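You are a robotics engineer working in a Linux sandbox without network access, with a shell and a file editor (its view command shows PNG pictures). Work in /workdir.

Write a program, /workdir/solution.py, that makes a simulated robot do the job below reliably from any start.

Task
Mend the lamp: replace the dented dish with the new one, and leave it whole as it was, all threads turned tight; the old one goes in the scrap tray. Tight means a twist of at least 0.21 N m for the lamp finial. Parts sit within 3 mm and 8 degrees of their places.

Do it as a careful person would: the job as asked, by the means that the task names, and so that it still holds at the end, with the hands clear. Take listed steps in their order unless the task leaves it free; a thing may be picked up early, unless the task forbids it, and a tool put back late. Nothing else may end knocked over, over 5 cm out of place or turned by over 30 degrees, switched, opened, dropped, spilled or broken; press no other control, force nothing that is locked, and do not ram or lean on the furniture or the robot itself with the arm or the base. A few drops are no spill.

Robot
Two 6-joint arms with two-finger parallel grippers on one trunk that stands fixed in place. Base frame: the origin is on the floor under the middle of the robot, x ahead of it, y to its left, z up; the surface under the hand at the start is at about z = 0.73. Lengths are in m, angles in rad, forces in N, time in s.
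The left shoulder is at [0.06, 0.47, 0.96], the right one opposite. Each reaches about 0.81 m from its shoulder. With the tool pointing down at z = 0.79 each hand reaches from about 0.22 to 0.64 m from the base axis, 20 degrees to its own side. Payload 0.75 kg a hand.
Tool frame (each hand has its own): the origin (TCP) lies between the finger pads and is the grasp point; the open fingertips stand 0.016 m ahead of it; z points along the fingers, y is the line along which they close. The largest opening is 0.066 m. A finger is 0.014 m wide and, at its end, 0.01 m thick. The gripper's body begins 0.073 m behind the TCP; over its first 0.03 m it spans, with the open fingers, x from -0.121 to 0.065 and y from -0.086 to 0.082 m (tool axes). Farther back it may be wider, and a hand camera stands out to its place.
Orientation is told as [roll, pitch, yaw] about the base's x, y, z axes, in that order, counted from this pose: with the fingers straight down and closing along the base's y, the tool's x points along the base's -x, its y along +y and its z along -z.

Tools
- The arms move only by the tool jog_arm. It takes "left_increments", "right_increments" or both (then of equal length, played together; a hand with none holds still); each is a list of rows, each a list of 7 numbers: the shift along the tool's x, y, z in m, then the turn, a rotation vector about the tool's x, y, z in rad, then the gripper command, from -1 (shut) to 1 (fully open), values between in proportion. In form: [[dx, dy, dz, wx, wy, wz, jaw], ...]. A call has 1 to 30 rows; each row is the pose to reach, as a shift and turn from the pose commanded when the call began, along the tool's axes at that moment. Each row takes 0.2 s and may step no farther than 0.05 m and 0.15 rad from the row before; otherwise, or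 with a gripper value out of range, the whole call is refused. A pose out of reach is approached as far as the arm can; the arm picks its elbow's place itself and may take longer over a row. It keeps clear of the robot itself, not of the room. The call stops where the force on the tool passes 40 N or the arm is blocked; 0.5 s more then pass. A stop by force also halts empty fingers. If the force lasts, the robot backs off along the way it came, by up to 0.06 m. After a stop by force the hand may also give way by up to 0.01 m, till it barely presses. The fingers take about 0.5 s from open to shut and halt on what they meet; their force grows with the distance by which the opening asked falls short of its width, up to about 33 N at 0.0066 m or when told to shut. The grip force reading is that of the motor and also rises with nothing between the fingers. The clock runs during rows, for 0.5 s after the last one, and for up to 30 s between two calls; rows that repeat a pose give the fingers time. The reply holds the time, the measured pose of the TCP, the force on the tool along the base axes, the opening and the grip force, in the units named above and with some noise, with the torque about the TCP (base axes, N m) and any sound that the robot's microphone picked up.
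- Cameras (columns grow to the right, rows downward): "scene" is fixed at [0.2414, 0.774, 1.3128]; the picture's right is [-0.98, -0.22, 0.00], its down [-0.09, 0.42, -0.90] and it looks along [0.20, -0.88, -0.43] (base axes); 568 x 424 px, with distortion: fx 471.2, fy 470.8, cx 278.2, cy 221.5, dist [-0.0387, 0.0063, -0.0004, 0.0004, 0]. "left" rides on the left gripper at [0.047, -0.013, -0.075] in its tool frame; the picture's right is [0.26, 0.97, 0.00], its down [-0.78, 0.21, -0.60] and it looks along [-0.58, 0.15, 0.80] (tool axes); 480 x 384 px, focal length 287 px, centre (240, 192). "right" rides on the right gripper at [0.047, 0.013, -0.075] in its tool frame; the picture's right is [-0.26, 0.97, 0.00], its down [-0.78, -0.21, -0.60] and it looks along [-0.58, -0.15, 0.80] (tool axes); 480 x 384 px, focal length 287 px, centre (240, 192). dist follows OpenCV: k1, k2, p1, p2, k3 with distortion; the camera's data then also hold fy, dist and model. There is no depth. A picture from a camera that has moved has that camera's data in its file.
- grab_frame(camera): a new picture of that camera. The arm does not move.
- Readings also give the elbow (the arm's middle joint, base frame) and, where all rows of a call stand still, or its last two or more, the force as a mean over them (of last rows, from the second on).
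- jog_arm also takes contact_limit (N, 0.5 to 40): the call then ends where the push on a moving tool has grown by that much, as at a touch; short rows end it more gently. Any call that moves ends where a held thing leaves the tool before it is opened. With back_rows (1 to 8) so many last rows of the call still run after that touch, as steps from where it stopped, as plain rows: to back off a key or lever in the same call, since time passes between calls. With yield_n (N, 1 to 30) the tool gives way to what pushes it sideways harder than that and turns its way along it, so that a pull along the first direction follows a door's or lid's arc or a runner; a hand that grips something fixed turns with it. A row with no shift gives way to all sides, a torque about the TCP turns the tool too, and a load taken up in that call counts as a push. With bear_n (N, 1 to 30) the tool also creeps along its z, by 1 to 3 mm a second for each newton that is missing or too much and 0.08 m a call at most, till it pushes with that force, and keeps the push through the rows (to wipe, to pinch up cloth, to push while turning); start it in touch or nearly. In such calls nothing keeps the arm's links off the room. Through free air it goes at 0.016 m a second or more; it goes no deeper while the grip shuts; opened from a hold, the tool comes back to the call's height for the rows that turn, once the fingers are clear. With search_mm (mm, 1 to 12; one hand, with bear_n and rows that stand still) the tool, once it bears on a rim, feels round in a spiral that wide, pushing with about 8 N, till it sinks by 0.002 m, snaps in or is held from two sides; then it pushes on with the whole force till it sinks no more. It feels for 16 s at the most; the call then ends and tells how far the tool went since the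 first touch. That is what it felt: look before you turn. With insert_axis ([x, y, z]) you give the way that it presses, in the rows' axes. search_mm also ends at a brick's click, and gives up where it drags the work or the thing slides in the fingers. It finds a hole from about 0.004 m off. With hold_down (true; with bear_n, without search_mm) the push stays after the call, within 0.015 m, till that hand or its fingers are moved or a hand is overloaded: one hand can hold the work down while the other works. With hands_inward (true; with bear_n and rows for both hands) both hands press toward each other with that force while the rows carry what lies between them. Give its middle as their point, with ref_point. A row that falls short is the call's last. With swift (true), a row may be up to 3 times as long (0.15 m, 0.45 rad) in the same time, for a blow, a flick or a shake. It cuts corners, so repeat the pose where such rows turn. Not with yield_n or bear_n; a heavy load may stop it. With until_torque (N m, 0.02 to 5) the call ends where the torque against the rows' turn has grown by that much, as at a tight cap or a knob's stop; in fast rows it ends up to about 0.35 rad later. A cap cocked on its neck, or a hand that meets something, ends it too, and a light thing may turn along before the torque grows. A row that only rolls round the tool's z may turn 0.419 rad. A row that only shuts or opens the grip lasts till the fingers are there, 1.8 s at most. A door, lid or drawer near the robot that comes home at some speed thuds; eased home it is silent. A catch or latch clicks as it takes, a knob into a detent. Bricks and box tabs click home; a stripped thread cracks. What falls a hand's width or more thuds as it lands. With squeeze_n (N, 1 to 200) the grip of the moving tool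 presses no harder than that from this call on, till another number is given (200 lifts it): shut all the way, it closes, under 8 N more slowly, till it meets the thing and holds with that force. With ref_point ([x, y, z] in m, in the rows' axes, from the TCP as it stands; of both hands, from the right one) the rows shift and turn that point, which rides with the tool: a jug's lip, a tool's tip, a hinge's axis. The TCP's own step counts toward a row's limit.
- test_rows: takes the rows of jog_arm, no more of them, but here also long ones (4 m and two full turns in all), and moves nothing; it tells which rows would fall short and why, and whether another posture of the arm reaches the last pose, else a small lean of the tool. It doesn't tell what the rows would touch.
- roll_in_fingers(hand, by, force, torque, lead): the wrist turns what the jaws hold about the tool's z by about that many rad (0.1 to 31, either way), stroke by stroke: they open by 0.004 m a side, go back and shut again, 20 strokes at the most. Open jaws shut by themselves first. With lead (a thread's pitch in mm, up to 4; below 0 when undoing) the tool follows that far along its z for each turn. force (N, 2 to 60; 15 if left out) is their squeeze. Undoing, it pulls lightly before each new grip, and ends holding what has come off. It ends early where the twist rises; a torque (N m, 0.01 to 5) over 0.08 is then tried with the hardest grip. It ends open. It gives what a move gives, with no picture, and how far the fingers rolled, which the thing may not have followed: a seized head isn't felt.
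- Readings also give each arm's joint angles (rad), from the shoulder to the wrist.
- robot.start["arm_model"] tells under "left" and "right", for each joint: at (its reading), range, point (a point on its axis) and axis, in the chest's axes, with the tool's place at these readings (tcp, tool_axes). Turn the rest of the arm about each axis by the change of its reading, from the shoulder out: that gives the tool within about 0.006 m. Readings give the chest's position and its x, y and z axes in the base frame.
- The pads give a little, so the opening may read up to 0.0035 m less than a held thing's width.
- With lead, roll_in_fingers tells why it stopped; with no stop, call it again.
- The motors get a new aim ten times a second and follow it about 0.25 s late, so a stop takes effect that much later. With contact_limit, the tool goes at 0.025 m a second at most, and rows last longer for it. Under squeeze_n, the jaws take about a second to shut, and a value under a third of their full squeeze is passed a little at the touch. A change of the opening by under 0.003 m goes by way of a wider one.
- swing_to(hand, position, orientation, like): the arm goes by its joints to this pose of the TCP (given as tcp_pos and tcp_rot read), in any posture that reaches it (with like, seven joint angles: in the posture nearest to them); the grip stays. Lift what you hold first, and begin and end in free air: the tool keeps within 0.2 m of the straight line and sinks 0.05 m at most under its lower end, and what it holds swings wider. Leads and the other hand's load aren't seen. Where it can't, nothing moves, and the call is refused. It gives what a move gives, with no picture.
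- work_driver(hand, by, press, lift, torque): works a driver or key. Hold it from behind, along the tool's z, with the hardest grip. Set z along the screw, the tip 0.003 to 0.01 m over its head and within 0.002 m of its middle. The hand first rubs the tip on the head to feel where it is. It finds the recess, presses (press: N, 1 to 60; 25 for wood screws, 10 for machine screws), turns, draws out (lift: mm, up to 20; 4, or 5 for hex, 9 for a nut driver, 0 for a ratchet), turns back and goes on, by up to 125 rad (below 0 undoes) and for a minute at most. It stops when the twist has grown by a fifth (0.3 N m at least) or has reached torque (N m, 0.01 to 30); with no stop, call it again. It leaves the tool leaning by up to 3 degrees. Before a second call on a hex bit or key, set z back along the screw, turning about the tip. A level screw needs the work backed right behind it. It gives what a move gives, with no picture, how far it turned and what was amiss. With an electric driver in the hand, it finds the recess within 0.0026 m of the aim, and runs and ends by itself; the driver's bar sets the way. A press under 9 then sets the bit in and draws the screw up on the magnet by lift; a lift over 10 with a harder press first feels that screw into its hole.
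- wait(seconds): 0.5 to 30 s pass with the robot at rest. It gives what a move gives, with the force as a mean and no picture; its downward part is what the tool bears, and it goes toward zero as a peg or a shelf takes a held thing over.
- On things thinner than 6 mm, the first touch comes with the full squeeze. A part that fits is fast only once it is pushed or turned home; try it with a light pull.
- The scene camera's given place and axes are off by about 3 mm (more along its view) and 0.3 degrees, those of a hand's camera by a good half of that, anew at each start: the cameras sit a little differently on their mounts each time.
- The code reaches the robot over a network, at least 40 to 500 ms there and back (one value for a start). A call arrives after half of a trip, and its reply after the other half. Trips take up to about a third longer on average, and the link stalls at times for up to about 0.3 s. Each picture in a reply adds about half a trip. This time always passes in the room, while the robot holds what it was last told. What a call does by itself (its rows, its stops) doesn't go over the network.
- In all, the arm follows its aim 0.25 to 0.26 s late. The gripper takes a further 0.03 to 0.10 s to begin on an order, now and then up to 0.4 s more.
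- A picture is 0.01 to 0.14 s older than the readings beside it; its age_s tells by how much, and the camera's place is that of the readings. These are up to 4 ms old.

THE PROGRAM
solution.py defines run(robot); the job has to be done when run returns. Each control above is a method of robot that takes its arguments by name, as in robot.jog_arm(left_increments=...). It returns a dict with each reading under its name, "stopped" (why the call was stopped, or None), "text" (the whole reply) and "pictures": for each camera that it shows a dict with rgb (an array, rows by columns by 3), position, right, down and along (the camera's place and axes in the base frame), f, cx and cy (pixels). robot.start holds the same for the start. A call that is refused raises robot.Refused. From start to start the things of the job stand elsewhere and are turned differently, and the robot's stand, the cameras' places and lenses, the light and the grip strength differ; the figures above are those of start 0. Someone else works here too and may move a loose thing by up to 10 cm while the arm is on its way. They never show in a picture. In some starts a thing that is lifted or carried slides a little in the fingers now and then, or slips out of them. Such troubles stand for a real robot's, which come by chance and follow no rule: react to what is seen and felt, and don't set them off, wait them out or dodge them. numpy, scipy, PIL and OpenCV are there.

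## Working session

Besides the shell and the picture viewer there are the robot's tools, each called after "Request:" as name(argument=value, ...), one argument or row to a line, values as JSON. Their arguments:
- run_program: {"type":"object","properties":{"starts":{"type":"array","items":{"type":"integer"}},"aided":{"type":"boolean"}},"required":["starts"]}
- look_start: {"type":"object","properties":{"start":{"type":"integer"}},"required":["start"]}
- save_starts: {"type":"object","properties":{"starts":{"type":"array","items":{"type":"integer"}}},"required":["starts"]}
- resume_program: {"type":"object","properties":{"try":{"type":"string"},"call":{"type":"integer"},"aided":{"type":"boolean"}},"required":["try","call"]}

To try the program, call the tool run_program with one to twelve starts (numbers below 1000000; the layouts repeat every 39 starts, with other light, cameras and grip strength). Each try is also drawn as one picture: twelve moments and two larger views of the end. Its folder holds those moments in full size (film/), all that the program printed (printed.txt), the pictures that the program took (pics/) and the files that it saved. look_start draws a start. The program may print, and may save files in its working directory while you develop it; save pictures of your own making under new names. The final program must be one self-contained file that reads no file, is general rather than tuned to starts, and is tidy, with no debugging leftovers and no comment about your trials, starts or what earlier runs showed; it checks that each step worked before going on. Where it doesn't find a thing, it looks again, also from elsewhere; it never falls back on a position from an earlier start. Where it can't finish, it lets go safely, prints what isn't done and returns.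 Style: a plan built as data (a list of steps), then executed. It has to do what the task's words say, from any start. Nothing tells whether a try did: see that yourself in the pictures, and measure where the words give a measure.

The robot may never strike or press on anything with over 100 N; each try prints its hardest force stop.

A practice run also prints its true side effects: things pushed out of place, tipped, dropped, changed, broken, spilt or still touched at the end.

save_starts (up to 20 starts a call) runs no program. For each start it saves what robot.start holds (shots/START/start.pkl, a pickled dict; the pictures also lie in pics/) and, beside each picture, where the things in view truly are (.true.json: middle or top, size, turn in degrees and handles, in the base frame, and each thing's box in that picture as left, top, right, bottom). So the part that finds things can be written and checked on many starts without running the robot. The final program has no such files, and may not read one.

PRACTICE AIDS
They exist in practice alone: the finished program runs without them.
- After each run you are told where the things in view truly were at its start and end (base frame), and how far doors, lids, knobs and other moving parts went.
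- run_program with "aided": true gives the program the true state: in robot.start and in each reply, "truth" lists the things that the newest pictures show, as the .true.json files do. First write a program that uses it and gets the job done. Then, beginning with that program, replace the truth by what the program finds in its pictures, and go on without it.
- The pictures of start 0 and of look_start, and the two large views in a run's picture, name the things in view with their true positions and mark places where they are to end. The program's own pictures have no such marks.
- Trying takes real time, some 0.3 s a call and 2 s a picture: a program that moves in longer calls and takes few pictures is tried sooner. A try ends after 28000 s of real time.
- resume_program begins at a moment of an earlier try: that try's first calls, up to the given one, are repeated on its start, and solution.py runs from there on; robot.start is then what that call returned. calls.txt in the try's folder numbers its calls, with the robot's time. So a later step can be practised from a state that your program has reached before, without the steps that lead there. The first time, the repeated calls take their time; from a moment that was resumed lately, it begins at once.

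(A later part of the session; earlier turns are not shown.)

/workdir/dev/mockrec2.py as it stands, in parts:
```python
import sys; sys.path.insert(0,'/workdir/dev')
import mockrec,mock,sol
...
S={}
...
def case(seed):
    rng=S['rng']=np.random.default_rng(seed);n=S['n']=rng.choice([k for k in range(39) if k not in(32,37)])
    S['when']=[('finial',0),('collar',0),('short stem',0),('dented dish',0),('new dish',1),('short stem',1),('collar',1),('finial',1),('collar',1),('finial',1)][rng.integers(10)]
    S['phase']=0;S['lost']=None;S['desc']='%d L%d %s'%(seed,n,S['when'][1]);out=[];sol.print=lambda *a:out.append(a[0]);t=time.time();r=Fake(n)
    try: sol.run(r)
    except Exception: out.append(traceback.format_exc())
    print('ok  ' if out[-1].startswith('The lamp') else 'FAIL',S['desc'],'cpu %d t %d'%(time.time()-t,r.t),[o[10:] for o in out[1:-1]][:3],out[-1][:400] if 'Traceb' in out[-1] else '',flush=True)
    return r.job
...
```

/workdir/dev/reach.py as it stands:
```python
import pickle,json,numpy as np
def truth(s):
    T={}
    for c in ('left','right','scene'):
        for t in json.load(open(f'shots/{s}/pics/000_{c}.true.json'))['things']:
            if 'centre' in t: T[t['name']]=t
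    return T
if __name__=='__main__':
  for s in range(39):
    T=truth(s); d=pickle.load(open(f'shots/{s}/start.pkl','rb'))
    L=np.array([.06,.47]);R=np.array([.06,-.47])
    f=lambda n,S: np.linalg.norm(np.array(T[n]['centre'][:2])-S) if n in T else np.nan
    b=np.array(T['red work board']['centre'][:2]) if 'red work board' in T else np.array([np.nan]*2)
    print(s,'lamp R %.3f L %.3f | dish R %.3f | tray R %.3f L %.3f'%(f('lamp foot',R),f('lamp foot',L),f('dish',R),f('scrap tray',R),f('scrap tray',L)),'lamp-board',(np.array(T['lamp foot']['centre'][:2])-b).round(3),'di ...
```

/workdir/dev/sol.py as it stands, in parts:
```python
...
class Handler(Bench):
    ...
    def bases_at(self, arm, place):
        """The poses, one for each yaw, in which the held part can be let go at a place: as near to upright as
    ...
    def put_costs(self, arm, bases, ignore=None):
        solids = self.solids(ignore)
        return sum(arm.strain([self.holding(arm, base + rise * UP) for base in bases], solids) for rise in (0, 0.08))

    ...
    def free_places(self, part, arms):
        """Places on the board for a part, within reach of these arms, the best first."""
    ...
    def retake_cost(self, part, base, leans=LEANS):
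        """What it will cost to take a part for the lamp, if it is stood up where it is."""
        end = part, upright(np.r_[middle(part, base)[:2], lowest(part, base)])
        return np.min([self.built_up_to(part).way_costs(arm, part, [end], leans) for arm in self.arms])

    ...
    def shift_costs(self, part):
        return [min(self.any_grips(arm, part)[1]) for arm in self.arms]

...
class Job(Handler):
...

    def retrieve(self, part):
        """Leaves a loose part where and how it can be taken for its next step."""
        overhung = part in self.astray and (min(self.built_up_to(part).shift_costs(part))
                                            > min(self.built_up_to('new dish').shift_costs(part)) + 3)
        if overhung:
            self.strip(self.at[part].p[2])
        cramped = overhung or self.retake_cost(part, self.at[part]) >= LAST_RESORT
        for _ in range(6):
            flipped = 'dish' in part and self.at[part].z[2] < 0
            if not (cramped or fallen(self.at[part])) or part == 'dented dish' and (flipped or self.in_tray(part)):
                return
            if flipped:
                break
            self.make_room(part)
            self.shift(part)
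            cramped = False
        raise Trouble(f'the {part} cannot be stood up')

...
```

```bash
cd /workdir; pkill -f mockrec2; cat > /tmp/d4.py <<'E'
import sys; sys.path.insert(0,'/workdir/dev')
import mockrec2,sol,pickle
from mockrec2 import *
sol.TRIES=2
ret=Job.retrieve
def ret2(s,part):
    print('retrieve',part,s.stack,{k:v.p[:2] for k,v in s.at.items()},'shift',s.shift_costs(part),'retake',s.retake_cost(part,s.at[part]),flush=True);ret(s,part)
Job.retrieve=ret2
pk=Job.park
def pk2(s,arm,*a,**k):
    if S['when'] is None:
        held=arm.load_pose;lean=np.arctan2(-held.z[0],-held.z[2])
        print('park',arm.side,arm.load,'in-hand lean',lean,s.stack,{k:v.p[:2] for k,v in s.at.items()},flush=True)
        print([(round(c,1),p[:2],round(min(s.put_costs(arm,s.bases_at(arm,p))),1)) for c,p in islice(s.free_places(arm.load,[arm]),60)])
    t=time.time();pk(s,arm,*a,**k);print('  parked',time.time()-t)
Job.park=pk2
case(int(sys.argv[1]))
E
OMP_NUM_THREADS=1 python /tmp/d4.py 4 | sed 's/np.float64//g; s/array//g'
```

```text
  parked 2.3616394996643066
  parked 3.3847453594207764
  parked 2.5401782989501953
retrieve finial ['foot', 'long stem', 'new dish', 'short stem', 'collar'] {'lamp': ([ 0.35, -0.01]), 'tray': ([0.46, 0.25]), 'dented dish': ([0.46, 0.25]), 'finial': ([0.46, 0.03])} shift [(52.68221261768963), (inf)] retake 4.224798971994178
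park right collar in-hand lean 2.220446049250313e-16 ['foot', 'long stem', 'new dish', 'short stem'] {'lamp': ([ 0.35, -0.01]), 'tray': ([0.46, 0.25]), 'dented dish': ([0.46, 0.25]), 'finial': ([0.46, 0.03])}
[((0.4), ([ 0.35, -0.19]), (0.5)), ((0.4), ([ 0.38, -0.19]), (0.4)), ((0.4), ([ 0.4, -0.2]), (0.1)), ((0.4), ([ 0.35, -0.21]), (0.1)), ((0.4), ([ 0.38, -0.22]), (0.0)), ((0.4), ([ 0.42, -0.21]), (0.0)), ((0.4), ([ 0.4 , -0.23]), (0.0)), ((0.5), ([ 0.35, -0.24]), (0.0)), ((0.5), ([ 0.45, -0.22]), (0.0)), ((0.5), ([ 0.38, -0.24]), (0.0)), ((0.5), ([ 0.43, -0.24]), (0.0)), ((0.5), ([ 0.47, -0.22]), (0.0)), ((0.5), ([ 0.4 , -0.25]), (0.0)), ((0.5), ([ 0.35, -0.26]), (0.0)), ((0.5), ([ 0.45, -0.24]), (0.0)), ((0.5), ([ 0.5 , -0.22]), (0.1)), ((0.5), ([ 0.38, -0.27]), (0.0)), ((0.5), ([ 0.43, -0.26]), (0.0)), ((0.5), ([ 0.48, -0.24]), (0.0)), ((0.5), ([ 0.53, -0.21]), (0.2)), ((0.5), ([ 0.4 , -0.28]), (0.0)), ((0.6), ([ 0.55, -0.2 ]), (0.5)), ((0.6), ([ 0.45, -0.27]), (0.0)), ((0.6), ([ 0.35, -0.29]), (0.0)), ((0.6), ([ 0.5 , -0.24]), (0.1)), ((0.6), ([ 0.38, -0.29]), (0.0)), ((0.6), ([ 0.53, -0.23]), (0.2)), ((0.6), ([ 0.48, -0.27]), (0.0)), ((0.6), ([ 0.43, -0.29]), (0.0)), ((0.6), ([ 0.55, -0.22]), (0.5)), ((0.6), ([ 0.4, -0.3]), (0.0)), ((0.6), ([ 0.5 , -0.27]), (0.1)), ((0.6), ([ 0.45, -0.29]), (0.0)), ((0.6), ([ 0.53, -0.26]), (0.3)), ((0.6), ([ 0.48, -0.29]), (0.0)), ((0.6), ([ 0.55, -0.25]), (0.5)), ((0.6), ([ 0.35, -0.31]), (0.0)), ((0.6), ([ 0.5 , -0.29]), (0.1)), ((0.7), ([ 0.43, -0.31]), (0.0)), ((0.7), ([ 0.53, -0.28]), (0.2)), ((0.7), ([ 0.55, -0.27]), (0.5)), ((0.7), ([ 0.52, -0.31]), (0.2)), ((0.7), ([ 0.55, -0.3 ]), (0.5)), ((0.8), ([ 0.37, -0.32]), (0.0)), ((0.8), ([ 0.45, -0.32]), (0.0)), ((0.8), ([ 0.48, -0.32]), (0.0)), ((0.9), ([ 0.33, -0.19]), (0.5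)), ((0.9), ([ 0.57, -0.31]), (1.6)), ((0.9), ([ 0.42, -0.19]), (0.3)), ((0.9), ([ 0.35, -0.16]), (1.3)), ((0.9), ([ 0.33, -0.21]), (0.1)), ((1.0), ([ 0.5 , -0.32]), (0.0)), ((1.0), ([ 0.33, -0.24]), (0.1)), ((1.0), ([ 0.57, -0.29]), (1.8)), ((1.0), ([ 0.54, -0.32]), (0.4)), ((1.0), ([ 0.33, -0.26]), (0.0)), ((1.0), ([ 0.4 , -0.33]), (0.0)), ((1.1), ([ 0.44, -0.19]), (0.0)), ((1.1), ([ 0.58, -0.25]), (1.4)), ((1.1), ([ 0.33, -0.29]), (0.0))]
  parked 2.146804094314575
park right short stem in-hand lean 4.440892098500626e-16 ['foot', 'long stem', 'new dish'] {'lamp': ([ 0.35, -0.01]), 'tray': ([0.46, 0.25]), 'dented dish': ([0.46, 0.25]), 'finial': ([0.46, 0.03]), 'collar': ([ 0.38, -0.22])}
[((0.5), ([ 0.5 , -0.22]), (0.1)), ((0.5), ([ 0.53, -0.21]), (0.2)), ((0.6), ([ 0.5 , -0.24]), (0.1)), ((0.6), ([ 0.55, -0.2 ]), (0.5)), ((0.6), ([ 0.52, -0.23]), (0.2)), ((0.6), ([ 0.55, -0.22]), (0.4)), ((0.6), ([ 0.49, -0.27]), (0.0)), ((0.6), ([ 0.52, -0.26]), (0.2)), ((0.6), ([ 0.54, -0.25]), (0.4)), ((0.6), ([ 0.47, -0.29]), (0.0)), ((0.6), ([ 0.51, -0.28]), (0.1)), ((0.6), ([ 0.45, -0.31]), (0.0)), ((0.6), ([ 0.54, -0.27]), (0.4)), ((0.7), ([ 0.49, -0.31]), (0.0)), ((0.7), ([ 0.56, -0.26]), (0.5)), ((0.7), ([ 0.53, -0.3 ]), (0.2)), ((0.7), ([ 0.56, -0.29]), (0.9)), ((0.7), ([ 0.57, -0.24]), (0.8)), ((0.7), ([ 0.55, -0.31]), (0.4)), ((0.9), ([ 0.43, -0.32]), (0.0)), ((0.9), ([ 0.51, -0.32]), (0.2)), ((0.9), ([ 0.57, -0.31]), (1.6)), ((1.0), ([ 0.33, -0.33]), (0.0)), ((1.0), ([ 0.47, -0.33]), (0.0)), ((1.0), ([ 0.47, -0.25]), (0.1)), ((1.1), ([ 0.57, -0.21]), (1.0)), ((1.1), ([ 0.47, -0.22]), (0.1)), ((1.1), ([ 0.51, -0.19]), (0.1)), ((1.1), ([ 0.45, -0.29]), (0.1)), ((1.1), ([ 0.4 , -0.32]), (0.2)), ((1.1), ([ 0.53, -0.18]), (0.3)), ((1.1), ([ 0.36, -0.32]), (0.1)), ((1.2), ([ 0.58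, -0.28]), (1.9)), ((1.2), ([ 0.38, -0.33]), (0.0)), ((1.2), ([ 0.56, -0.33]), (1.2)), ((1.3), ([ 0.44, -0.34]), (0.0)), ((1.3), ([ 0.57, -0.18]), (1.0)), ((1.3), ([ 0.53, -0.34]), (0.3)), ((1.3), ([ 0.45, -0.26]), (0.3)), ((1.4), ([ 0.35, -0.34]), (0.0)), ((1.4), ([ 0.59, -0.33]), (2.0)), ((1.4), ([ 0.42, -0.29]), (0.4)), ((1.4), ([ 0.41, -0.34]), (0.0)), ((1.4), ([ 0.34, -0.3 ]), (0.1)), ((1.4), ([ 0.49, -0.34]), (0.0)), ((1.4), ([ 0.38, -0.3 ]), (0.5)), ((1.4), ([ 0.59, -0.25]), (1.7)), ((1.5), ([ 0.48, -0.19]), (0.0)), ((1.5), ([ 0.31, -0.34]), (0.1)), ((1.5), ([ 0.31, -0.31]), (0.0)), ((1.6), ([ 0.45, -0.23]), (0.9)), ((1.6), ([ 0.6, -0.3]), (6.0)), ((1.7), ([ 0.55, -0.16]), (0.5)), ((1.7), ([ 0.36, -0.29]), (1.1)), ((1.7), ([ 0.51, -0.17]), (0.2)), ((1.7), ([ 0.43, -0.27]), (1.3)), ((1.8), ([ 0.4 , -0.28]), (1.4)), ((1.9), ([ 0.45, -0.21]), (1.1)), ((1.9), ([ 0.49, -0.17]), (0.0)), ((1.9), ([ 0.59, -0.23]), (2.2))]
  parked 2.0826032161712646
park right new dish in-hand lean 0.10000000000000053 ['foot', 'long stem'] {'lamp': ([ 0.35, -0.01]), 'tray': ([0.46, 0.25]), 'dented dish': ([0.46, 0.25]), 'finial': ([0.46, 0.03]), 'collar': ([ 0.38, -0.22]), 'short stem': ([ 0.5 , -0.22])}
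[((2.1), ([ 0.53, -0.12]), (0.9)), ((2.2), ([ 0.5 , -0.12]), (1.5)), ((2.4), ([ 0.56, -0.31]), (1.8)), ((2.5), ([ 0.54, -0.1 ]), (1.2)), ((2.6), ([ 0.51, -0.1 ]), (0.1)), ((2.7), ([ 0.54, -0.31]), (1.3)), ((2.7), ([ 0.49, -0.1 ]), (0.3)), ((2.7), ([ 0.35, -0.31]), (1.7)), ((2.8), ([ 0.51, -0.31]), (1.5)), ((2.9), ([ 0.56, -0.29]), (2.0)), ((2.9), ([ 0.53, -0.08]), (0.7)), ((2.9), ([ 0.55, -0.13]), (1.4)), ((3.0), ([ 0.49, -0.31]), (1.5)), ((3.1), ([ 0.56, -0.08]), (inf)), ((3.1), ([ 0.47, -0.12]), (1.3)), ((3.2), ([ 0.4 , -0.31]), (1.7)), ((3.2), ([ 0.47, -0.09]), (1.3)), ((3.3), ([ 0.56, -0.11]), (inf)), ((3.3), ([ 0.46, -0.31]), (1.2)), ((3.3), ([ 0.5 , -0.08]), (0.1)), ((3.4), ([ 0.43, -0.31]), (1.1)), ((3.4), ([ 0.55, -0.06]), (inf)), ((3.5), ([ 0.45, -0.11]), (1.2)), ((3.8), ([ 0.51, -0.06]), (1.3)), ((4.0), ([ 0.43, -0.12]), (1.3)), ((4.2), ([ 0.53, -0.04]), (inf)), ((4.4), ([ 0.56, -0.04]), (inf)), ((4.9), ([ 0.55, -0.02]), (inf))]
  parked 1.8029801845550537
park left finial in-hand lean 1.4042191668296753 ['foot', 'long stem'] {'lamp': ([ 0.35, -0.01]), 'tray': ([0.46, 0.25]), 'dented dish': ([0.46, 0.25]), 'collar': ([ 0.38, -0.22]), 'short stem': ([ 0.5 , -0.22]), 'new dish': ([ 0.51, -0.1 ])}
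[((1.2), ([0.34, 0.17]), (1.6)), ((1.3), ([0.31, 0.16]), (1.1)), ((1.3), ([0.32, 0.19]), (1.1)), ((1.4), ([0.32, 0.21]), (1.0)), ((1.4), ([0.31, 0.24]), (0.8)), ((1.5), ([0.31, 0.26]), (0.8)), ((1.5), ([0.32, 0.29]), (1.1)), ((1.7), ([0.33, 0.14]), (1.1)), ((1.9), ([0.34, 0.23]), (1.6)), ((2.0), ([0.31, 0.12]), (1.2)), ((2.0), ([0.34, 0.25]), (1.7)), ((2.2), ([0.35, 0.15]), (1.6)), ((2.3), ([0.6 , 0.31]), (2.6)), ((2.4), ([0.34, 0.3 ]), (1.6)), ((2.4), ([0.34, 0.12]), (1.2)), ((2.6), ([0.31, 0.1 ]), (2.1)), ((2.6), ([0.59, 0.28]), (2.3)), ((2.9), ([0.34, 0.1 ]), (2.2)), ((2.9), ([0.6 , 0.26]), (6.5)), ((3.0), ([0.58, 0.17]), (2.1)), ((3.1), ([0.6 , 0.23]), (2.5)), ((3.1), ([0.59, 0.19]), (2.1)), ((3.1), ([0.57, 0.14]), (2.0)), ((3.1), ([0.37, 0.13]), (1.5)), ((3.3), ([0.57, 0.12]), (1.6)), ((3.3), ([0.36, 0.1 ]), (1.8)), ((3.4), ([0.59, 0.14]), (2.4)), ((3.4), ([0.54, 0.13]), (2.0)), ((3.4), ([0.55, 0.1 ]), (1.1)), ((3.6), ([0.59, 0.12]), (2.7)), ((3.6), ([0.53, 0.11]), (1.2)), ((3.7), ([0.58, 0.09]), (2.1)), ((3.7), ([0.5 , 0.11]), (1.6)), ((3.8), ([0.39, 0.13]), (2.0)), ((3.8), ([0.52, 0.13]), (2.1)), ((3.8), ([0.56, 0.07]), (2.1)), ((3.9), ([0.48, 0.11]), (1.4)), ((3.9), ([0.53, 0.08]), (0.8)), ((3.9), ([0.39, 0.1 ]), (1.5)), ((4.0), ([0.51, 0.09]), (1.6)), ((4.1), ([0.56, 0.05]), (inf)), ((4.2), ([0.59, 0.07]), (inf)), ((4.2), ([0.54, 0.06]), (2.0)), ((4.2), ([0.41, 0.11]), (1.5)), ((4.3), ([0.49, 0.13]), (2.1)), ((4.4), ([ 0.33, -0.11]), (inf)), ((4.4), ([0.51, 0.06]), (1.6)), ((4.4), ([0.46, 0.12]), (1.8)), ((4.5), ([0.43, 0.13]), (2.1)), ((4.5), ([0.44, 0.11]), (1.0)), ((4.5), ([0.59, 0.04]), (inf)), ((4.6), ([ 0.31, -0.12]), (inf)), ((4.6), ([ 0.36, -0.11]), (inf)), ((4.7), ([0.48, 0.08]), (1.4)), ((4.7), ([0.41, 0.09]), (1.6)), ((4.7), ([0.57, 0.02]), (inf)), ((4.7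), ([0.54, 0.03]), (inf)), ((4.8), ([0.46, 0.09]), (0.9)), ((4.9), ([0.52, 0.04]), (1.8)), ((4.9), ([ 0.34, -0.13]), (inf))]
  parked 4.893503427505493
park left finial in-hand lean 1.2250000000000005 ['foot', 'long stem'] {'lamp': ([ 0.35, -0.01]), 'tray': ([0.46, 0.25]), 'dented dish': ([0.46, 0.25]), 'collar': ([ 0.38, -0.22]), 'short stem': ([ 0.5 , -0.22]), 'new dish': ([ 0.51, -0.1 ])}
[((1.2), ([0.34, 0.17]), (3.3)), ((1.3), ([0.31, 0.16]), (inf)), ((1.3), ([0.32, 0.19]), (2034.3)), ((1.4), ([0.32, 0.21]), (2.6)), ((1.4), ([0.31, 0.24]), (3.2)), ((1.5), ([0.31, 0.26]), (2.7)), ((1.5), ([0.32, 0.29]), (4.7)), ((1.7), ([0.33, 0.14]), (2150.2)), ((1.9), ([0.34, 0.23]), (3.1)), ((2.0), ([0.31, 0.12]), (inf)), ((2.0), ([0.34, 0.25]), (2.5)), ((2.2), ([0.35, 0.15]), (2.8)), ((2.3), ([0.6 , 0.31]), (1047.5)), ((2.4), ([0.34, 0.3 ]), (2.8)), ((2.4), ([0.34, 0.12]), (3.0)), ((2.6), ([0.31, 0.1 ]), (2751.0)), ((2.6), ([0.59, 0.28]), (2370.4)), ((2.9), ([0.34, 0.1 ]), (4.0)), ((2.9), ([0.6 , 0.26]), (inf)), ((3.0), ([0.58, 0.17]), (inf)), ((3.1), ([0.6 , 0.23]), (inf)), ((3.1), ([0.59, 0.19]), (inf)), ((3.1), ([0.57, 0.14]), (2716.1)), ((3.1), ([0.37, 0.13]), (2.8)), ((3.3), ([0.57, 0.12]), (3.1)), ((3.3), ([0.36, 0.1 ]), (3.5)), ((3.4), ([0.59, 0.14]), (2674.6)), ((3.4), ([0.54, 0.13]), (1380.9)), ((3.4), ([0.55, 0.1 ]), (1942.3)), ((3.6), ([0.59, 0.12]), (2.4)), ((3.6), ([0.53, 0.11]), (inf)), ((3.7), ([0.58, 0.09]), (inf)), ((3.7), ([0.5 , 0.11]), (inf)), ((3.8), ([0.39, 0.13]), (2.8)), ((3.8), ([0.52, 0.13]), (4.8)), ((3.8), ([0.56, 0.07]), (3.1)), ((3.9), ([0.48, 0.11]), (2660.6)), ((3.9), ([0.53, 0.08]), (1339.1)), ((3.9), ([0.39, 0.1 ]), (3.6)), ((4.0), ([0.51, 0.09]), (inf)), ((4.1), ([0.56, 0.05]), (2.8)), ((4.2), ([0.59, 0.07]), (2.8)), ((4.2), ([0.54, 0.06]), (4.5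)), ((4.2), ([0.41, 0.11]), (3.6)), ((4.3), ([0.49, 0.13]), (1301.0)), ((4.4), ([ 0.33, -0.11]), (inf)), ((4.4), ([0.51, 0.06]), (inf)), ((4.4), ([0.46, 0.12]), (2123.6)), ((4.5), ([0.43, 0.13]), (1233.4)), ((4.5), ([0.44, 0.11]), (1654.9)), ((4.5), ([0.59, 0.04]), (2.6)), ((4.6), ([ 0.31, -0.12]), (inf)), ((4.6), ([ 0.36, -0.11]), (inf)), ((4.7), ([0.48, 0.08]), (inf)), ((4.7), ([0.41, 0.09]), (4.5)), ((4.7), ([0.57, 0.02]), (2.4)), ((4.7), ([0.54, 0.03]), (2.6)), ((4.8), ([0.46, 0.09]), (inf)), ((4.9), ([0.52, 0.04]), (3.2)), ((4.9), ([ 0.34, -0.13]), (2001.0))]
  parked 23.936482906341553
retrieve dented dish ['foot', 'long stem'] {'lamp': ([ 0.35, -0.01]), 'tray': ([0.46, 0.25]), 'dented dish': ([0.46, 0.25]), 'collar': ([ 0.38, -0.22]), 'short stem': ([ 0.5 , -0.22]), 'new dish': ([ 0.51, -0.1 ]), 'finial': ([0.32, 0.21])} shift [(0.25995256219405066), (inf)] retake 0.2567808706088469
park left finial in-hand lean -0.0 ['foot', 'long stem', 'new dish', 'short stem', 'collar'] {'lamp': ([ 0.35, -0.01]), 'tray': ([0.46, 0.25]), 'dented dish': ([0.46, 0.25])}
[((1.2), ([0.34, 0.17]), (1.2)), ((1.3), ([0.32, 0.16]), (0.9)), ((1.3), ([0.33, 0.19]), (0.5)), ((1.4), ([0.31, 0.21]), (0.2)), ((1.4), ([0.31, 0.23]), (0.2)), ((1.5), ([0.31, 0.26]), (0.1)), ((1.5), ([0.31, 0.28]), (0.1)), ((1.6), ([0.33, 0.14]), (1.4)), ((1.7), ([0.32, 0.31]), (0.2)), ((1.8), ([0.34, 0.21]), (1.1)), ((1.9), ([0.31, 0.13]), (2.2)), ((2.0), ([0.34, 0.24]), (1.1)), ((2.0), ([0.34, 0.28]), (1.1)), ((2.3), ([0.33, 0.11]), (inf)), ((2.3), ([0.6 , 0.31]), (2.8)), ((2.3), ([0.36, 0.14]), (1.8)), ((2.5), ([0.31, 0.1 ]), (inf)), ((2.6), ([0.59, 0.28]), (2.4)), ((2.8), ([0.36, 0.12]), (2667.0)), ((2.9), ([0.6 , 0.26]), (2.8)), ((3.0), ([0.35, 0.09]), (inf)), ((3.0), ([0.58, 0.17]), (inf)), ((3.1), ([0.6 ,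 0.23]), (3.2)), ((3.1), ([0.59, 0.19]), (inf)), ((3.2), ([0.57, 0.14]), (inf)), ((3.3), ([0.38, 0.13]), (1.9)), ((3.4), ([0.59, 0.14]), (inf)), ((3.4), ([0.56, 0.12]), (inf)), ((3.5), ([0.54, 0.13]), (1.9)), ((3.5), ([0.37, 0.1 ]), (inf)), ((3.6), ([0.54, 0.1 ]), (inf)), ((3.6), ([0.52, 0.12]), (0.8)), ((3.6), ([0.57, 0.09]), (inf)), ((3.6), ([0.59, 0.12]), (inf)), ((3.7), ([0.49, 0.11]), (0.7)), ((3.8), ([0.4 , 0.11]), (2185.7)), ((3.9), ([0.52, 0.09]), (0.9)), ((4.0), ([0.5 , 0.13]), (1.7)), ((4.0), ([0.55, 0.08]), (inf)), ((4.0), ([0.59, 0.09]), (inf)), ((4.1), ([0.41, 0.13]), (1.9)), ((4.1), ([0.57, 0.06]), (inf)), ((4.2), ([0.46, 0.11]), (1.0)), ((4.2), ([0.43, 0.11]), (1.6)), ((4.2), ([ 0.34, -0.14]), (inf)), ((4.2), ([ 0.34, -0.12]), (inf)), ((4.3), ([0.4 , 0.09]), (inf)), ((4.3), ([0.45, 0.13]), (1.8)), ((4.4), ([0.48, 0.13]), (1.8)), ((4.4), ([0.56, 0.04]), (inf)), ((4.4), ([0.52, 0.07]), (inf)), ((4.4), ([ 0.45, -0.08]), (inf)), ((4.4), ([0.54, 0.05]), (inf)), ((4.4), ([ 0.37, -0.13]), (inf)), ((4.4), ([ 0.37, -0.11]), (inf)), ((4.4), ([0.49, 0.08]), (0.7)), ((4.5), ([0.59, 0.07]), (inf)), ((4.5), ([ 0.52, -0.03]), (inf)), ((4.5), ([ 0.42, -0.08]), (inf)), ((4.5), ([0.56, 0.01]), (inf))]
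park left finial in-hand lean -0.0 ['foot', 'long stem', 'new dish', 'short stem', 'collar'] {'lamp': ([ 0.35, -0.01]), 'tray': ([0.46, 0.25]), 'dented dish': ([0.46, 0.25])}
[((1.2), ([0.34, 0.17]), (1.2)), ((1.3), ([0.32, 0.16]), (0.9)), ((1.3), ([0.33, 0.19]), (0.5)), ((1.4), ([0.31, 0.21]), (0.2)), ((1.4), ([0.31, 0.23]), (0.2)), ((1.5), ([0.31, 0.26]), (0.1)), ((1.5), ([0.31, 0.28]), (0.1)), ((1.6), ([0.33, 0.14]), (1.4)), ((1.7), ([0.32, 0.31]), (0.2)), ((1.8), ([0.34, 0.21]), (1.1)), ((1.9), ([0.31, 0.13]), (2.2)), ((2.0), ([0.34, 0.24]), (1.1)), ((2.0), ([0.34, 0.28]), (1.1)), ((2.3), ([0.33, 0.11]), (inf)), ((2.3), ([0.6 , 0.31]), (2.8)), ((2.3), ([0.36, 0.14]), (1.8)), ((2.5), ([0.31, 0.1 ]), (inf)), ((2.6), ([0.59, 0.28]), (2.4)), ((2.8), ([0.36, 0.12]), (2667.0)), ((2.9), ([0.6 , 0.26]), (2.8)), ((3.0), ([0.35, 0.09]), (inf)), ((3.0), ([0.58, 0.17]), (inf)), ((3.1), ([0.6 , 0.23]), (3.2)), ((3.1), ([0.59, 0.19]), (inf)), ((3.2), ([0.57, 0.14]), (inf)), ((3.3), ([0.38, 0.13]), (1.9)), ((3.4), ([0.59, 0.14]), (inf)), ((3.4), ([0.56, 0.12]), (inf)), ((3.5), ([0.54, 0.13]), (1.9)), ((3.5), ([0.37, 0.1 ]), (inf)), ((3.6), ([0.54, 0.1 ]), (inf)), ((3.6), ([0.52, 0.12]), (0.8)), ((3.6), ([0.57, 0.09]), (inf)), ((3.6), ([0.59, 0.12]), (inf)), ((3.7), ([0.49, 0.11]), (0.7)), ((3.8), ([0.4 , 0.11]), (2185.7)), ((3.9), ([0.52, 0.09]), (0.9)), ((4.0), ([0.5 , 0.13]), (1.7)), ((4.0), ([0.55, 0.08]), (inf)), ((4.0), ([0.59, 0.09]), (inf)), ((4.1), ([0.41, 0.13]), (1.9)), ((4.1), ([0.57, 0.06]), (inf)), ((4.2), ([0.46, 0.11]), (1.0)), ((4.2), ([0.43, 0.11]), (1.6)), ((4.2), ([ 0.34, -0.14]), (inf)), ((4.2), ([ 0.34, -0.12]), (inf)), ((4.3), ([0.4 , 0.09]), (inf)), ((4.3), ([0.45, 0.13]), (1.8)), ((4.4), ([0.48, 0.13]), (1.8)), ((4.4), ([0.56, 0.04]), (inf)), ((4.4), ([0.52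, 0.07]), (inf)), ((4.4), ([ 0.45, -0.08]), (inf)), ((4.4), ([0.54, 0.05]), (inf)), ((4.4), ([ 0.37, -0.13]), (inf)), ((4.4), ([ 0.37, -0.11]), (inf)), ((4.4), ([0.49, 0.08]), (0.7)), ((4.5), ([0.59, 0.07]), (inf)), ((4.5), ([ 0.52, -0.03]), (inf)), ((4.5), ([ 0.42, -0.08]), (inf)), ((4.5), ([0.56, 0.01]), (inf))]
  parked 1.6421782970428467
FAIL 4 L26 1 finial r0.114 b29 tilt 1.7 yaw 136 at 0.45 0.04 cpu 151 t 736 ['screw on the finial: there is no way to put the finial down'] 
```

```bash
cd /workdir; cat > dev/slips.json <<'E'
{"140": {"2": 0.12}, "157": {"8": 0.30}, "175": {"4": 0.08}, "170": {"6": 0.15}, "172": {"7": 0.2}, "176": {"8": 0.15}, "180": {"2": 0.15},
 "182": {"8": 0.26}, "159": {"7": 0.28}, "160": {"1": 0.2}, "162": {"3": 0.2}, "165": {"6": 0.28}}
E
cmp solution.py dev/driver.py && echo driver; OMP_NUM_THREADS=1 python dev/mock.py 0 & OMP_NUM_THREADS=1 python dev/mock.py 17; wait
```

```text
driver
0 ok t=506 calls=199 pics=59 cpu=49 fin:r0.00 ^10 [0.43 -0.31 gap 116] col:r0.00 ^50 [0.54 -0.36 gap 82] sho:r0.00 ^10 [0.38 -0.42 gap 79] den:l0.70 ^10 [0.51 0.16 gap -132] new:r0.10 ^9 sho:r0.00 ^2 col:r0.00 ^43 fin:r0.00 ^0
17 ok t=971 calls=338 pics=92 cpu=61 fin:l0.16 ^10 [0.31 0.18 gap 102] col:l0.10 ^10 [0.31 0.34 gap 51] sho:l0.10 ^10 [0.31 0.07 gap 75] den:l0.10 ^10 [0.46 0.31 gap -132] new:l0.60 ^10 sho:l0.10 ^4 col:l0.10 ^4 fin:l0.16 ^1
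```

Request:
run_program(
  starts=[140,157,175,170,172,176,180,182,159,160,162,165],
  aided=true,
)

```text
start 140: the program ran to its end; ended at 957 s after 359 calls; force stops 0; side effects: none; picture: runs/037_start140/film.png
truly, at the start (base frame, m): lamp foot middle [0.336, -0.068, 0.847], turned -142.0 degrees; long stem middle [0.336, -0.068, 0.818], turned -142.0 degrees; dish middle [0.333, -0.232, 0.765], turned -17.0 degrees; short stem middle [0.336, -0.068, 0.905], turned -142.0 degrees; lotus collar middle [0.336, -0.068, 0.932], turned -142.0 degrees; lamp finial middle [0.336, -0.068, 0.967], turned -142.0 degrees; dented dish middle [0.336, -0.068, 0.867], turned -142.0 degrees; scrap tray top [0.368, 0.147, 0.749], turned -91.0 degrees; scrap tray middle [0.368, 0.147, 0.757], turned -91.0 degrees; red work board middle [0.349, -0.128, 0.737], turned -91.0 degrees
truly, at the end (base frame, m): lamp foot middle [0.335, -0.068, 0.847], turned -144.0 degrees; long stem middle [0.335, -0.068, 0.818], turned -144.0 degrees; dish middle [0.335, -0.068, 0.867], turned 144.0 degrees; short stem middle [0.335, -0.068, 0.905], turned -144.0 degrees; lotus collar middle [0.335, -0.068, 0.932], turned 73.0 degrees; lamp finial middle [0.335, -0.068, 0.967], turned 23.0 degrees; dented dish middle [0.362, 0.141, 0.769], turned -171.0 degrees; scrap tray top [0.369, 0.147, 0.749], turned -91.0 degrees; red work board middle [0.349, -0.127, 0.737], turned -91.0 degrees; scrap tray middle [0.369, 0.147, 0.757], turned -91.0 degrees; leaflet middle [0.655, -0.142, 0.863], turned -90.0 degrees
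113 Could not take off the collar: the collar slipped out of the fingers
359 The lamp is mended.

start 157: the program ran to its end; ended at 2454 s after 1033 calls; force stops 0; side effects: none; picture: runs/037_start157/film.png
truly, at the start (base frame, m): lamp foot middle [0.412, 0.039, 0.847], turned -133.0 degrees; long stem middle [0.412, 0.039, 0.818], turned -133.0 degrees; dish middle [0.375, -0.281, 0.765], turned -132.0 degrees; short stem middle [0.412, 0.039, 0.905], turned -133.0 degrees; lotus collar middle [0.412, 0.039, 0.932], turned -133.0 degrees; lamp finial middle [0.412, 0.039, 0.967], turned -133.0 degrees; dented dish middle [0.412, 0.039, 0.867], turned -133.0 degrees; scrap tray top [0.414, 0.263, 0.749], turned -91.0 degrees; scrap tray middle [0.414, 0.263, 0.757], turned -91.0 degrees; red work board middle [0.397, -0.012, 0.737], turned -91.0 degrees
truly, at the end (base frame, m): lamp foot middle [0.426, 0.035, 0.847], turned -136.0 degrees; long stem middle [0.426, 0.035, 0.818], turned -135.0 degrees; dish middle [0.427, 0.035, 0.867], turned 80.0 degrees; short stem middle [0.426, 0.035, 0.905], turned 5.0 degrees; lotus collar middle [0.426, 0.036, 0.932], turned 67.0 degrees; lamp finial middle [0.426, 0.035, 0.967], turned -136.0 degrees; dented dish middle [0.411, 0.259, 0.769], turned -105.0 degrees; scrap tray top [0.415, 0.263, 0.749], turned -91.0 degrees; red work board middle [0.398, -0.012, 0.737], turned -91.0 degrees; scrap tray middle [0.415, 0.263, 0.757], turned -91.0 degrees
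516 Could not screw on the finial: the finial slipped out of the fingers
1033 The lamp is mended.

start 175: the program ran to its end; ended at 1917 s after 810 calls; force stops 0; side effects: none; picture: runs/037_start175/film.png
truly, at the start (base frame, m): lamp foot middle [0.378, -0.021, 0.847], turned -44.0 degrees; long stem middle [0.378, -0.021, 0.818], turned -44.0 degrees; dish middle [0.334, -0.314, 0.765], turned -71.0 degrees; short stem middle [0.378, -0.021, 0.905], turned -44.0 degrees; lotus collar middle [0.378, -0.021, 0.932], turned -44.0 degrees; lamp finial middle [0.378, -0.021, 0.967], turned -44.0 degrees; dented dish middle [0.378, -0.021, 0.867], turned -44.0 degrees; scrap tray top [0.369, 0.202, 0.749], turned -91.0 degrees; red work board middle [0.35, -0.073, 0.737], turned -91.0 degrees; scrap tray middle [0.369, 0.202, 0.757], turned -91.0 degrees
truly, at the end (base frame, m): lamp foot middle [0.383, -0.012, 0.847], turned -51.0 degrees; long stem middle [0.383, -0.012, 0.818], turned -51.0 degrees; dish middle [0.384, -0.012, 0.867], turned -123.0 degrees; short stem middle [0.383, -0.012, 0.905], turned -53.0 degrees; lotus collar middle [0.383, -0.012, 0.932], turned -49.0 degrees; lamp finial middle [0.383, -0.012, 0.967], turned 4.0 degrees; dented dish middle [0.369, 0.199, 0.769], turned -30.0 degrees; scrap tray top [0.37, 0.203, 0.749], turned -91.0 degrees; red work board middle [0.351, -0.072, 0.737], turned -91.0 degrees; scrap tray middle [0.37, 0.203, 0.757], turned -91.0 degrees; leaflet middle [0.672, -0.204, 0.863], turned -89.0 degrees
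370 Could not lay the dented dish in the tray: the dented dish slipped out of the fingers
810 The lamp is mended.

start 170: the program ran to its end; ended at 907 s after 432 calls; force stops 0; side effects: none; picture: runs/037_start170/film.png
truly, at the start (base frame, m): lamp foot middle [0.35, -0.182, 0.847], turned -55.0 degrees; long stem middle [0.35, -0.182, 0.818], turned -55.0 degrees; dish middle [0.524, -0.212, 0.765], turned 14.0 degrees; short stem middle [0.35, -0.182, 0.905], turned -55.0 degrees; lotus collar middle [0.35, -0.182, 0.932], turned -55.0 degrees; lamp finial middle [0.35, -0.182, 0.967], turned -55.0 degrees; dented dish middle [0.35, -0.182, 0.867], turned -55.0 degrees; scrap tray top [0.464, 0.167, 0.749], turned -89.0 degrees; red work board middle [0.452, -0.108, 0.737], turned -89.0 degrees; scrap tray middle [0.464, 0.167, 0.757], turned -89.0 degrees
truly, at the end (base frame, m): lamp foot middle [0.368, -0.159, 0.847], turned -65.0 degrees; long stem middle [0.368, -0.159, 0.818], turned -65.0 degrees; dish middle [0.368, -0.159, 0.867], turned -137.0 degrees; short stem middle [0.368, -0.16, 0.905], turned -177.0 degrees; lotus collar middle [0.368, -0.16, 0.932], turned -65.0 degrees; lamp finial middle [0.368, -0.159, 0.967], turned 135.0 degrees; dented dish middle [0.46, 0.159, 0.769], turned 89.0 degrees; scrap tray top [0.464, 0.167, 0.749], turned -89.0 degrees; red work board middle [0.452, -0.108, 0.737], turned -89.0 degrees
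169 Could not lay the dented dish in the tray: the dented dish slipped out of the fingers
247 Could not put on the short stem: the short stem slipped out of the fingers
432 The lamp is mended.

start 172: the program ran to its end; ended at 1819 s after 863 calls; force stops 0; side effects: none; picture: runs/037_start172/film.png
truly, at the start (base frame, m): lamp foot middle [0.409, 0.009, 0.847], turned -107.0 degrees; long stem middle [0.409, 0.009, 0.818], turned -107.0 degrees; dish middle [0.32, -0.141, 0.765], turned -21.0 degrees; short stem middle [0.409, 0.009, 0.905], turned -107.0 degrees; lotus collar middle [0.409, 0.009, 0.932], turned -107.0 degrees; lamp finial middle [0.409, 0.009, 0.967], turned -107.0 degrees; dented dish middle [0.409, 0.009, 0.867], turned -107.0 degrees; scrap tray top [0.419, 0.208, 0.749], turned -90.0 degrees; red work board middle [0.403, -0.067, 0.737], turned -90.0 degrees; scrap tray middle [0.419, 0.208, 0.757], turned -90.0 degrees
truly, at the end (base frame, m): lamp foot middle [0.407, 0.021, 0.847], turned -122.0 degrees; dish middle [0.406, 0.021, 0.867], turned -47.0 degrees; short stem middle [0.406, 0.021, 0.905], turned -123.0 degrees; lotus collar middle [0.406, 0.022, 0.932], turned -162.0 degrees; lamp finial middle [0.407, 0.021, 0.967], turned -55.0 degrees; dented dish middle [0.414, 0.204, 0.769], turned -79.0 degrees; scrap tray middle [0.42, 0.209, 0.757], turned -90.0 degrees; red work board middle [0.404, -0.066, 0.737], turned -90.0 degrees
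454 Could not put on the collar: the collar slipped out of the fingers
863 The lamp is mended.

start 176: the program ran to its end; ended at 1044 s after 458 calls; force stops 0; side effects: none; picture: runs/037_start176/film.png
truly, at the start (base frame, m): lamp foot middle [0.418, -0.114, 0.847], turned -59.0 degrees; long stem middle [0.418, -0.114, 0.818], turned -59.0 degrees; dish middle [0.37, -0.324, 0.765], turned 77.0 degrees; short stem middle [0.418, -0.114, 0.905], turned -59.0 degrees; lotus collar middle [0.418, -0.114, 0.932], turned -59.0 degrees; lamp finial middle [0.418, -0.114, 0.967], turned -59.0 degrees; dented dish middle [0.418, -0.114, 0.867], turned -59.0 degrees; scrap tray top [0.369, 0.203, 0.749], turned -91.0 degrees; red work board middle [0.348, -0.071, 0.737], turned -91.0 degrees; scrap tray middle [0.369, 0.203, 0.757], turned -91.0 degrees
truly, at the end (base frame, m): lamp foot middle [0.426, -0.1, 0.847], turned -68.0 degrees; long stem middle [0.426, -0.1, 0.818], turned -68.0 degrees; dish middle [0.426, -0.1, 0.867], turned -68.0 degrees; short stem middle [0.426, -0.1, 0.905], turned -68.0 degrees; lotus collar middle [0.426, -0.1, 0.932], turned -68.0 degrees; lamp finial middle [0.426, -0.1, 0.967], turned 71.0 degrees; dented dish middle [0.367, 0.201, 0.769], turned -172.0 degrees; scrap tray top [0.369, 0.204, 0.749], turned -91.0 degrees; red work board middle [0.348, -0.071, 0.737], turned -91.0 degrees; leaflet middle [0.671, -0.063, 0.863], turned -88.0 degrees; scrap tray middle [0.369, 0.204, 0.757], turned -91.0 degrees
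285 Could not screw on the finial: the finial slipped out of the fingers
458 The lamp is mended.

start 180: the program ran to its end; ended at 979 s after 421 calls; force stops 0; side effects: none; picture: runs/037_start180/film.png
truly, at the start (base frame, m): lamp foot middle [0.306, 0.056, 0.847], turned -34.0 degrees; long stem middle [0.306, 0.056, 0.818], turned -34.0 degrees; dish middle [0.335, -0.116, 0.765], turned 178.0 degrees; short stem middle [0.306, 0.056, 0.905], turned -34.0 degrees; lotus collar middle [0.306, 0.056, 0.932], turned -34.0 degrees; lamp finial middle [0.306, 0.056, 0.967], turned -34.0 degrees; dented dish middle [0.306, 0.056, 0.867], turned -34.0 degrees; scrap tray middle [0.364, 0.307, 0.757], turned -90.0 degrees; red work board middle [0.349, 0.032, 0.737], turned -90.0 degrees; leaflet middle [0.659, -0.002, 0.863], turned -88.0 degrees
truly, at the end (base frame, m): lamp foot middle [0.309, 0.054, 0.847], turned -39.0 degrees; long stem middle [0.309, 0.053, 0.818], turned -39.0 degrees; dish middle [0.309, 0.053, 0.867], turned 177.0 degrees; short stem middle [0.309, 0.053, 0.905], turned -15.0 degrees; lotus collar middle [0.31, 0.053, 0.932], turned 120.0 degrees; lamp finial middle [0.309, 0.054, 0.967], turned 131.0 degrees; dented dish middle [0.358, 0.303, 0.769], turned 15.0 degrees; red work board middle [0.349, 0.032, 0.737], turned -90.0 degrees; scrap tray middle [0.364, 0.307, 0.757], turned -90.0 degrees
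118 Could not take off the collar: the collar slipped out of the fingers
161 Could not take off the collar: the dented dish slipped out of the fingers
421 The lamp is mended.

start 182: the program ran to its end; ended at 1145 s after 502 calls; force stops 0; side effects: none; picture: runs/037_start182/film.png
truly, at the start (base frame, m): lamp foot middle [0.347, -0.012, 0.847], turned -121.0 degrees; long stem middle [0.347, -0.012, 0.818], turned -121.0 degrees; dish middle [0.43, -0.297, 0.765], turned -112.0 degrees; short stem middle [0.347, -0.012, 0.905], turned -121.0 degrees; lotus collar middle [0.347, -0.012, 0.932], turned -121.0 degrees; lamp finial middle [0.347, -0.012, 0.967], turned -121.0 degrees; dented dish middle [0.347, -0.012, 0.867], turned -121.0 degrees; scrap tray top [0.461, 0.253, 0.749], turned -89.0 degrees; red work board middle [0.451, -0.022, 0.737], turned -89.0 degrees; scrap tray middle [0.461, 0.253, 0.757], turned -89.0 degrees
truly, at the end (base frame, m): lamp foot middle [0.342, -0.006, 0.847], turned -130.0 degrees; long stem middle [0.342, -0.006, 0.818], turned -130.0 degrees; dish middle [0.343, -0.006, 0.867], turned 159.0 degrees; short stem middle [0.343, -0.006, 0.905], turned -129.0 degrees; lotus collar middle [0.342, -0.006, 0.932], turned -130.0 degrees; lamp finial middle [0.342, -0.006, 0.967], turned -68.0 degrees; dented dish middle [0.462, 0.256, 0.769], turned -77.0 degrees; scrap tray top [0.461, 0.253, 0.749], turned -89.0 degrees; red work board middle [0.451, -0.022, 0.737], turned -89.0 degrees; scrap tray middle [0.461, 0.253, 0.757], turned -89.0 degrees
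106 Could not unscrew the finial: the finial slipped out of the fingers
338 Could not screw on the finial: the finial slipped out of the fingers
502 The lamp is mended.

start 159: the program ran to its end; ended at 1038 s after 424 calls; force stops 0; side effects: none; picture: runs/037_start159/film.png
truly, at the start (base frame, m): lamp foot middle [0.359, -0.101, 0.847], turned -91.0 degrees; long stem middle [0.359, -0.101, 0.818], turned -91.0 degrees; dish middle [0.398, -0.337, 0.765], turned -44.0 degrees; short stem middle [0.359, -0.101, 0.905], turned -91.0 degrees; lotus collar middle [0.359, -0.101, 0.932], turned -91.0 degrees; lamp finial middle [0.359, -0.101, 0.967], turned -91.0 degrees; dented dish middle [0.359, -0.101, 0.867], turned -91.0 degrees; scrap tray top [0.417, 0.249, 0.749], turned -90.0 degrees; red work board middle [0.402, -0.026, 0.737], turned -90.0 degrees; scrap tray middle [0.417, 0.249, 0.757], turned -90.0 degrees
truly, at the end (base frame, m): lamp foot middle [0.369, -0.08, 0.847], turned -100.0 degrees; long stem middle [0.368, -0.08, 0.818], turned -100.0 degrees; dish middle [0.368, -0.08, 0.867], turned -172.0 degrees; short stem middle [0.369, -0.081, 0.905], turned -97.0 degrees; lotus collar middle [0.369, -0.081, 0.932], turned 168.0 degrees; lamp finial middle [0.369, -0.08, 0.967], turned 44.0 degrees; dented dish middle [0.414, 0.249, 0.769], turned -173.0 degrees; scrap tray top [0.417, 0.249, 0.749], turned -90.0 degrees; red work board middle [0.402, -0.026, 0.737], turned -90.0 degrees; scrap tray middle [0.417, 0.249, 0.757], turned -90.0 degrees
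252 Could not put on the collar: the collar slipped out of the fingers
424 The lamp is mended.

start 160: the program ran to its end; ended at 888 s after 426 calls; force stops 0; side effects: none; picture: runs/037_start160/film.png
truly, at the start (base frame, m): lamp foot middle [0.334, -0.052, 0.847], turned -77.0 degrees; long stem middle [0.334, -0.052, 0.818], turned -77.0 degrees; dish middle [0.329, -0.289, 0.765], turned -11.0 degrees; short stem middle [0.334, -0.052, 0.905], turned -77.0 degrees; lotus collar middle [0.334, -0.052, 0.932], turned -77.0 degrees; lamp finial middle [0.334, -0.052, 0.967], turned -77.0 degrees; dented dish middle [0.334, -0.052, 0.867], turned -77.0 degrees; scrap tray top [0.462, 0.273, 0.749], turned -90.0 degrees; red work board middle [0.444, -0.002, 0.737], turned -90.0 degrees; scrap tray middle [0.462, 0.273, 0.757], turned -90.0 degrees
truly, at the end (base frame, m): lamp foot middle [0.333, -0.053, 0.847], turned -72.0 degrees; long stem middle [0.333, -0.053, 0.818], turned -72.0 degrees; dish middle [0.329, -0.289, 0.765], turned -11.0 degrees; lamp finial middle [0.344, -0.13, 0.771], turned -20.0 degrees; dented dish middle [0.46, 0.27, 0.769], turned -53.0 degrees; scrap tray top [0.462, 0.273, 0.749], turned -90.0 degrees; scrap tray middle [0.462, 0.273, 0.757], turned -90.0 degrees
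93 Could not unscrew the finial: the finial slipped out of the fingers
211 Could not unscrew the finial: the finial is nowhere to be seen
253 Could not unscrew the finial: the finial is nowhere to be seen
295 Could not unscrew the finial: the finial is nowhere to be seen
337 Could not unscrew the finial: the finial is nowhere to be seen
379 Could not unscrew the finial: the finial is nowhere to be seen
421 Could not unscrew the finial: the finial is nowhere to be seen
426 Not done: unscrew the finial; take off the collar; take off the short stem; lay the dented dish in the tray; put on the new dish; put on the short stem; put on the collar; screw on the finial; tighten the finial; take the hands away and look the lamp over

start 162: the program ran to its end; ended at 971 s after 427 calls; force stops 0; side effects: none; picture: runs/037_start162/film.png
truly, at the start (base frame, m): lamp foot middle [0.377, -0.045, 0.847], turned -137.0 degrees; long stem middle [0.377, -0.045, 0.818], turned -137.0 degrees; dish middle [0.367, -0.321, 0.765], turned -16.0 degrees; short stem middle [0.377, -0.045, 0.905], turned -137.0 degrees; lotus collar middle [0.377, -0.045, 0.932], turned -137.0 degrees; lamp finial middle [0.377, -0.045, 0.967], turned -137.0 degrees; dented dish middle [0.377, -0.045, 0.867], turned -137.0 degrees; scrap tray top [0.457, 0.255, 0.749], turned -89.0 degrees; red work board middle [0.446, -0.02, 0.737], turned -89.0 degrees; scrap tray middle [0.457, 0.255, 0.757], turned -89.0 degrees
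truly, at the end (base frame, m): lamp foot middle [0.373, -0.039, 0.847], turned -147.0 degrees; long stem middle [0.373, -0.038, 0.818], turned -147.0 degrees; dish middle [0.373, -0.038, 0.867], turned 140.0 degrees; short stem middle [0.373, -0.038, 0.905], turned 47.0 degrees; lotus collar middle [0.373, -0.038, 0.932], turned -147.0 degrees; lamp finial middle [0.373, -0.039, 0.967], turned 22.0 degrees; dented dish middle [0.465, 0.261, 0.769], turned -147.0 degrees; scrap tray top [0.457, 0.255, 0.749], turned -89.0 degrees; red work board middle [0.446, -0.02, 0.737], turned -89.0 degrees; scrap tray middle [0.457, 0.255, 0.757], turned -89.0 degrees
147 Could not take off the short stem: the short stem slipped out of the fingers
427 The lamp is mended.

start 165: the program ran to its end; ended at 1236 s after 540 calls; force stops 0; side effects: none; picture: runs/037_start165/film.png
truly, at the start (base frame, m): lamp foot middle [0.341, -0.151, 0.847], turned -81.0 degrees; long stem middle [0.341, -0.151, 0.818], turned -81.0 degrees; dish middle [0.501, -0.239, 0.765], turned 35.0 degrees; short stem middle [0.341, -0.151, 0.905], turned -81.0 degrees; lotus collar middle [0.341, -0.151, 0.932], turned -81.0 degrees; lamp finial middle [0.341, -0.151, 0.967], turned -81.0 degrees; dented dish middle [0.341, -0.151, 0.867], turned -81.0 degrees; scrap tray top [0.467, 0.149, 0.749], turned -90.0 degrees; red work board middle [0.452, -0.126, 0.737], turned -90.0 degrees; scrap tray middle [0.467, 0.149, 0.757], turned -90.0 degrees
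truly, at the end (base frame, m): lamp foot middle [0.349, -0.144, 0.847], turned -87.0 degrees; long stem middle [0.349, -0.144, 0.818], turned -87.0 degrees; dish middle [0.349, -0.144, 0.867], turned -88.0 degrees; short stem middle [0.349, -0.144, 0.905], turned -97.0 degrees; lotus collar middle [0.349, -0.144, 0.932], turned -89.0 degrees; lamp finial middle [0.349, -0.144, 0.967], turned 86.0 degrees; dented dish middle [0.468, 0.151, 0.769], turned -149.0 degrees; scrap tray top [0.467, 0.149, 0.749], turned -90.0 degrees; red work board middle [0.452, -0.126, 0.737], turned -90.0 degrees
236 Could not put on the short stem: the short stem slipped out of the fingers
540 The lamp is mended.
```

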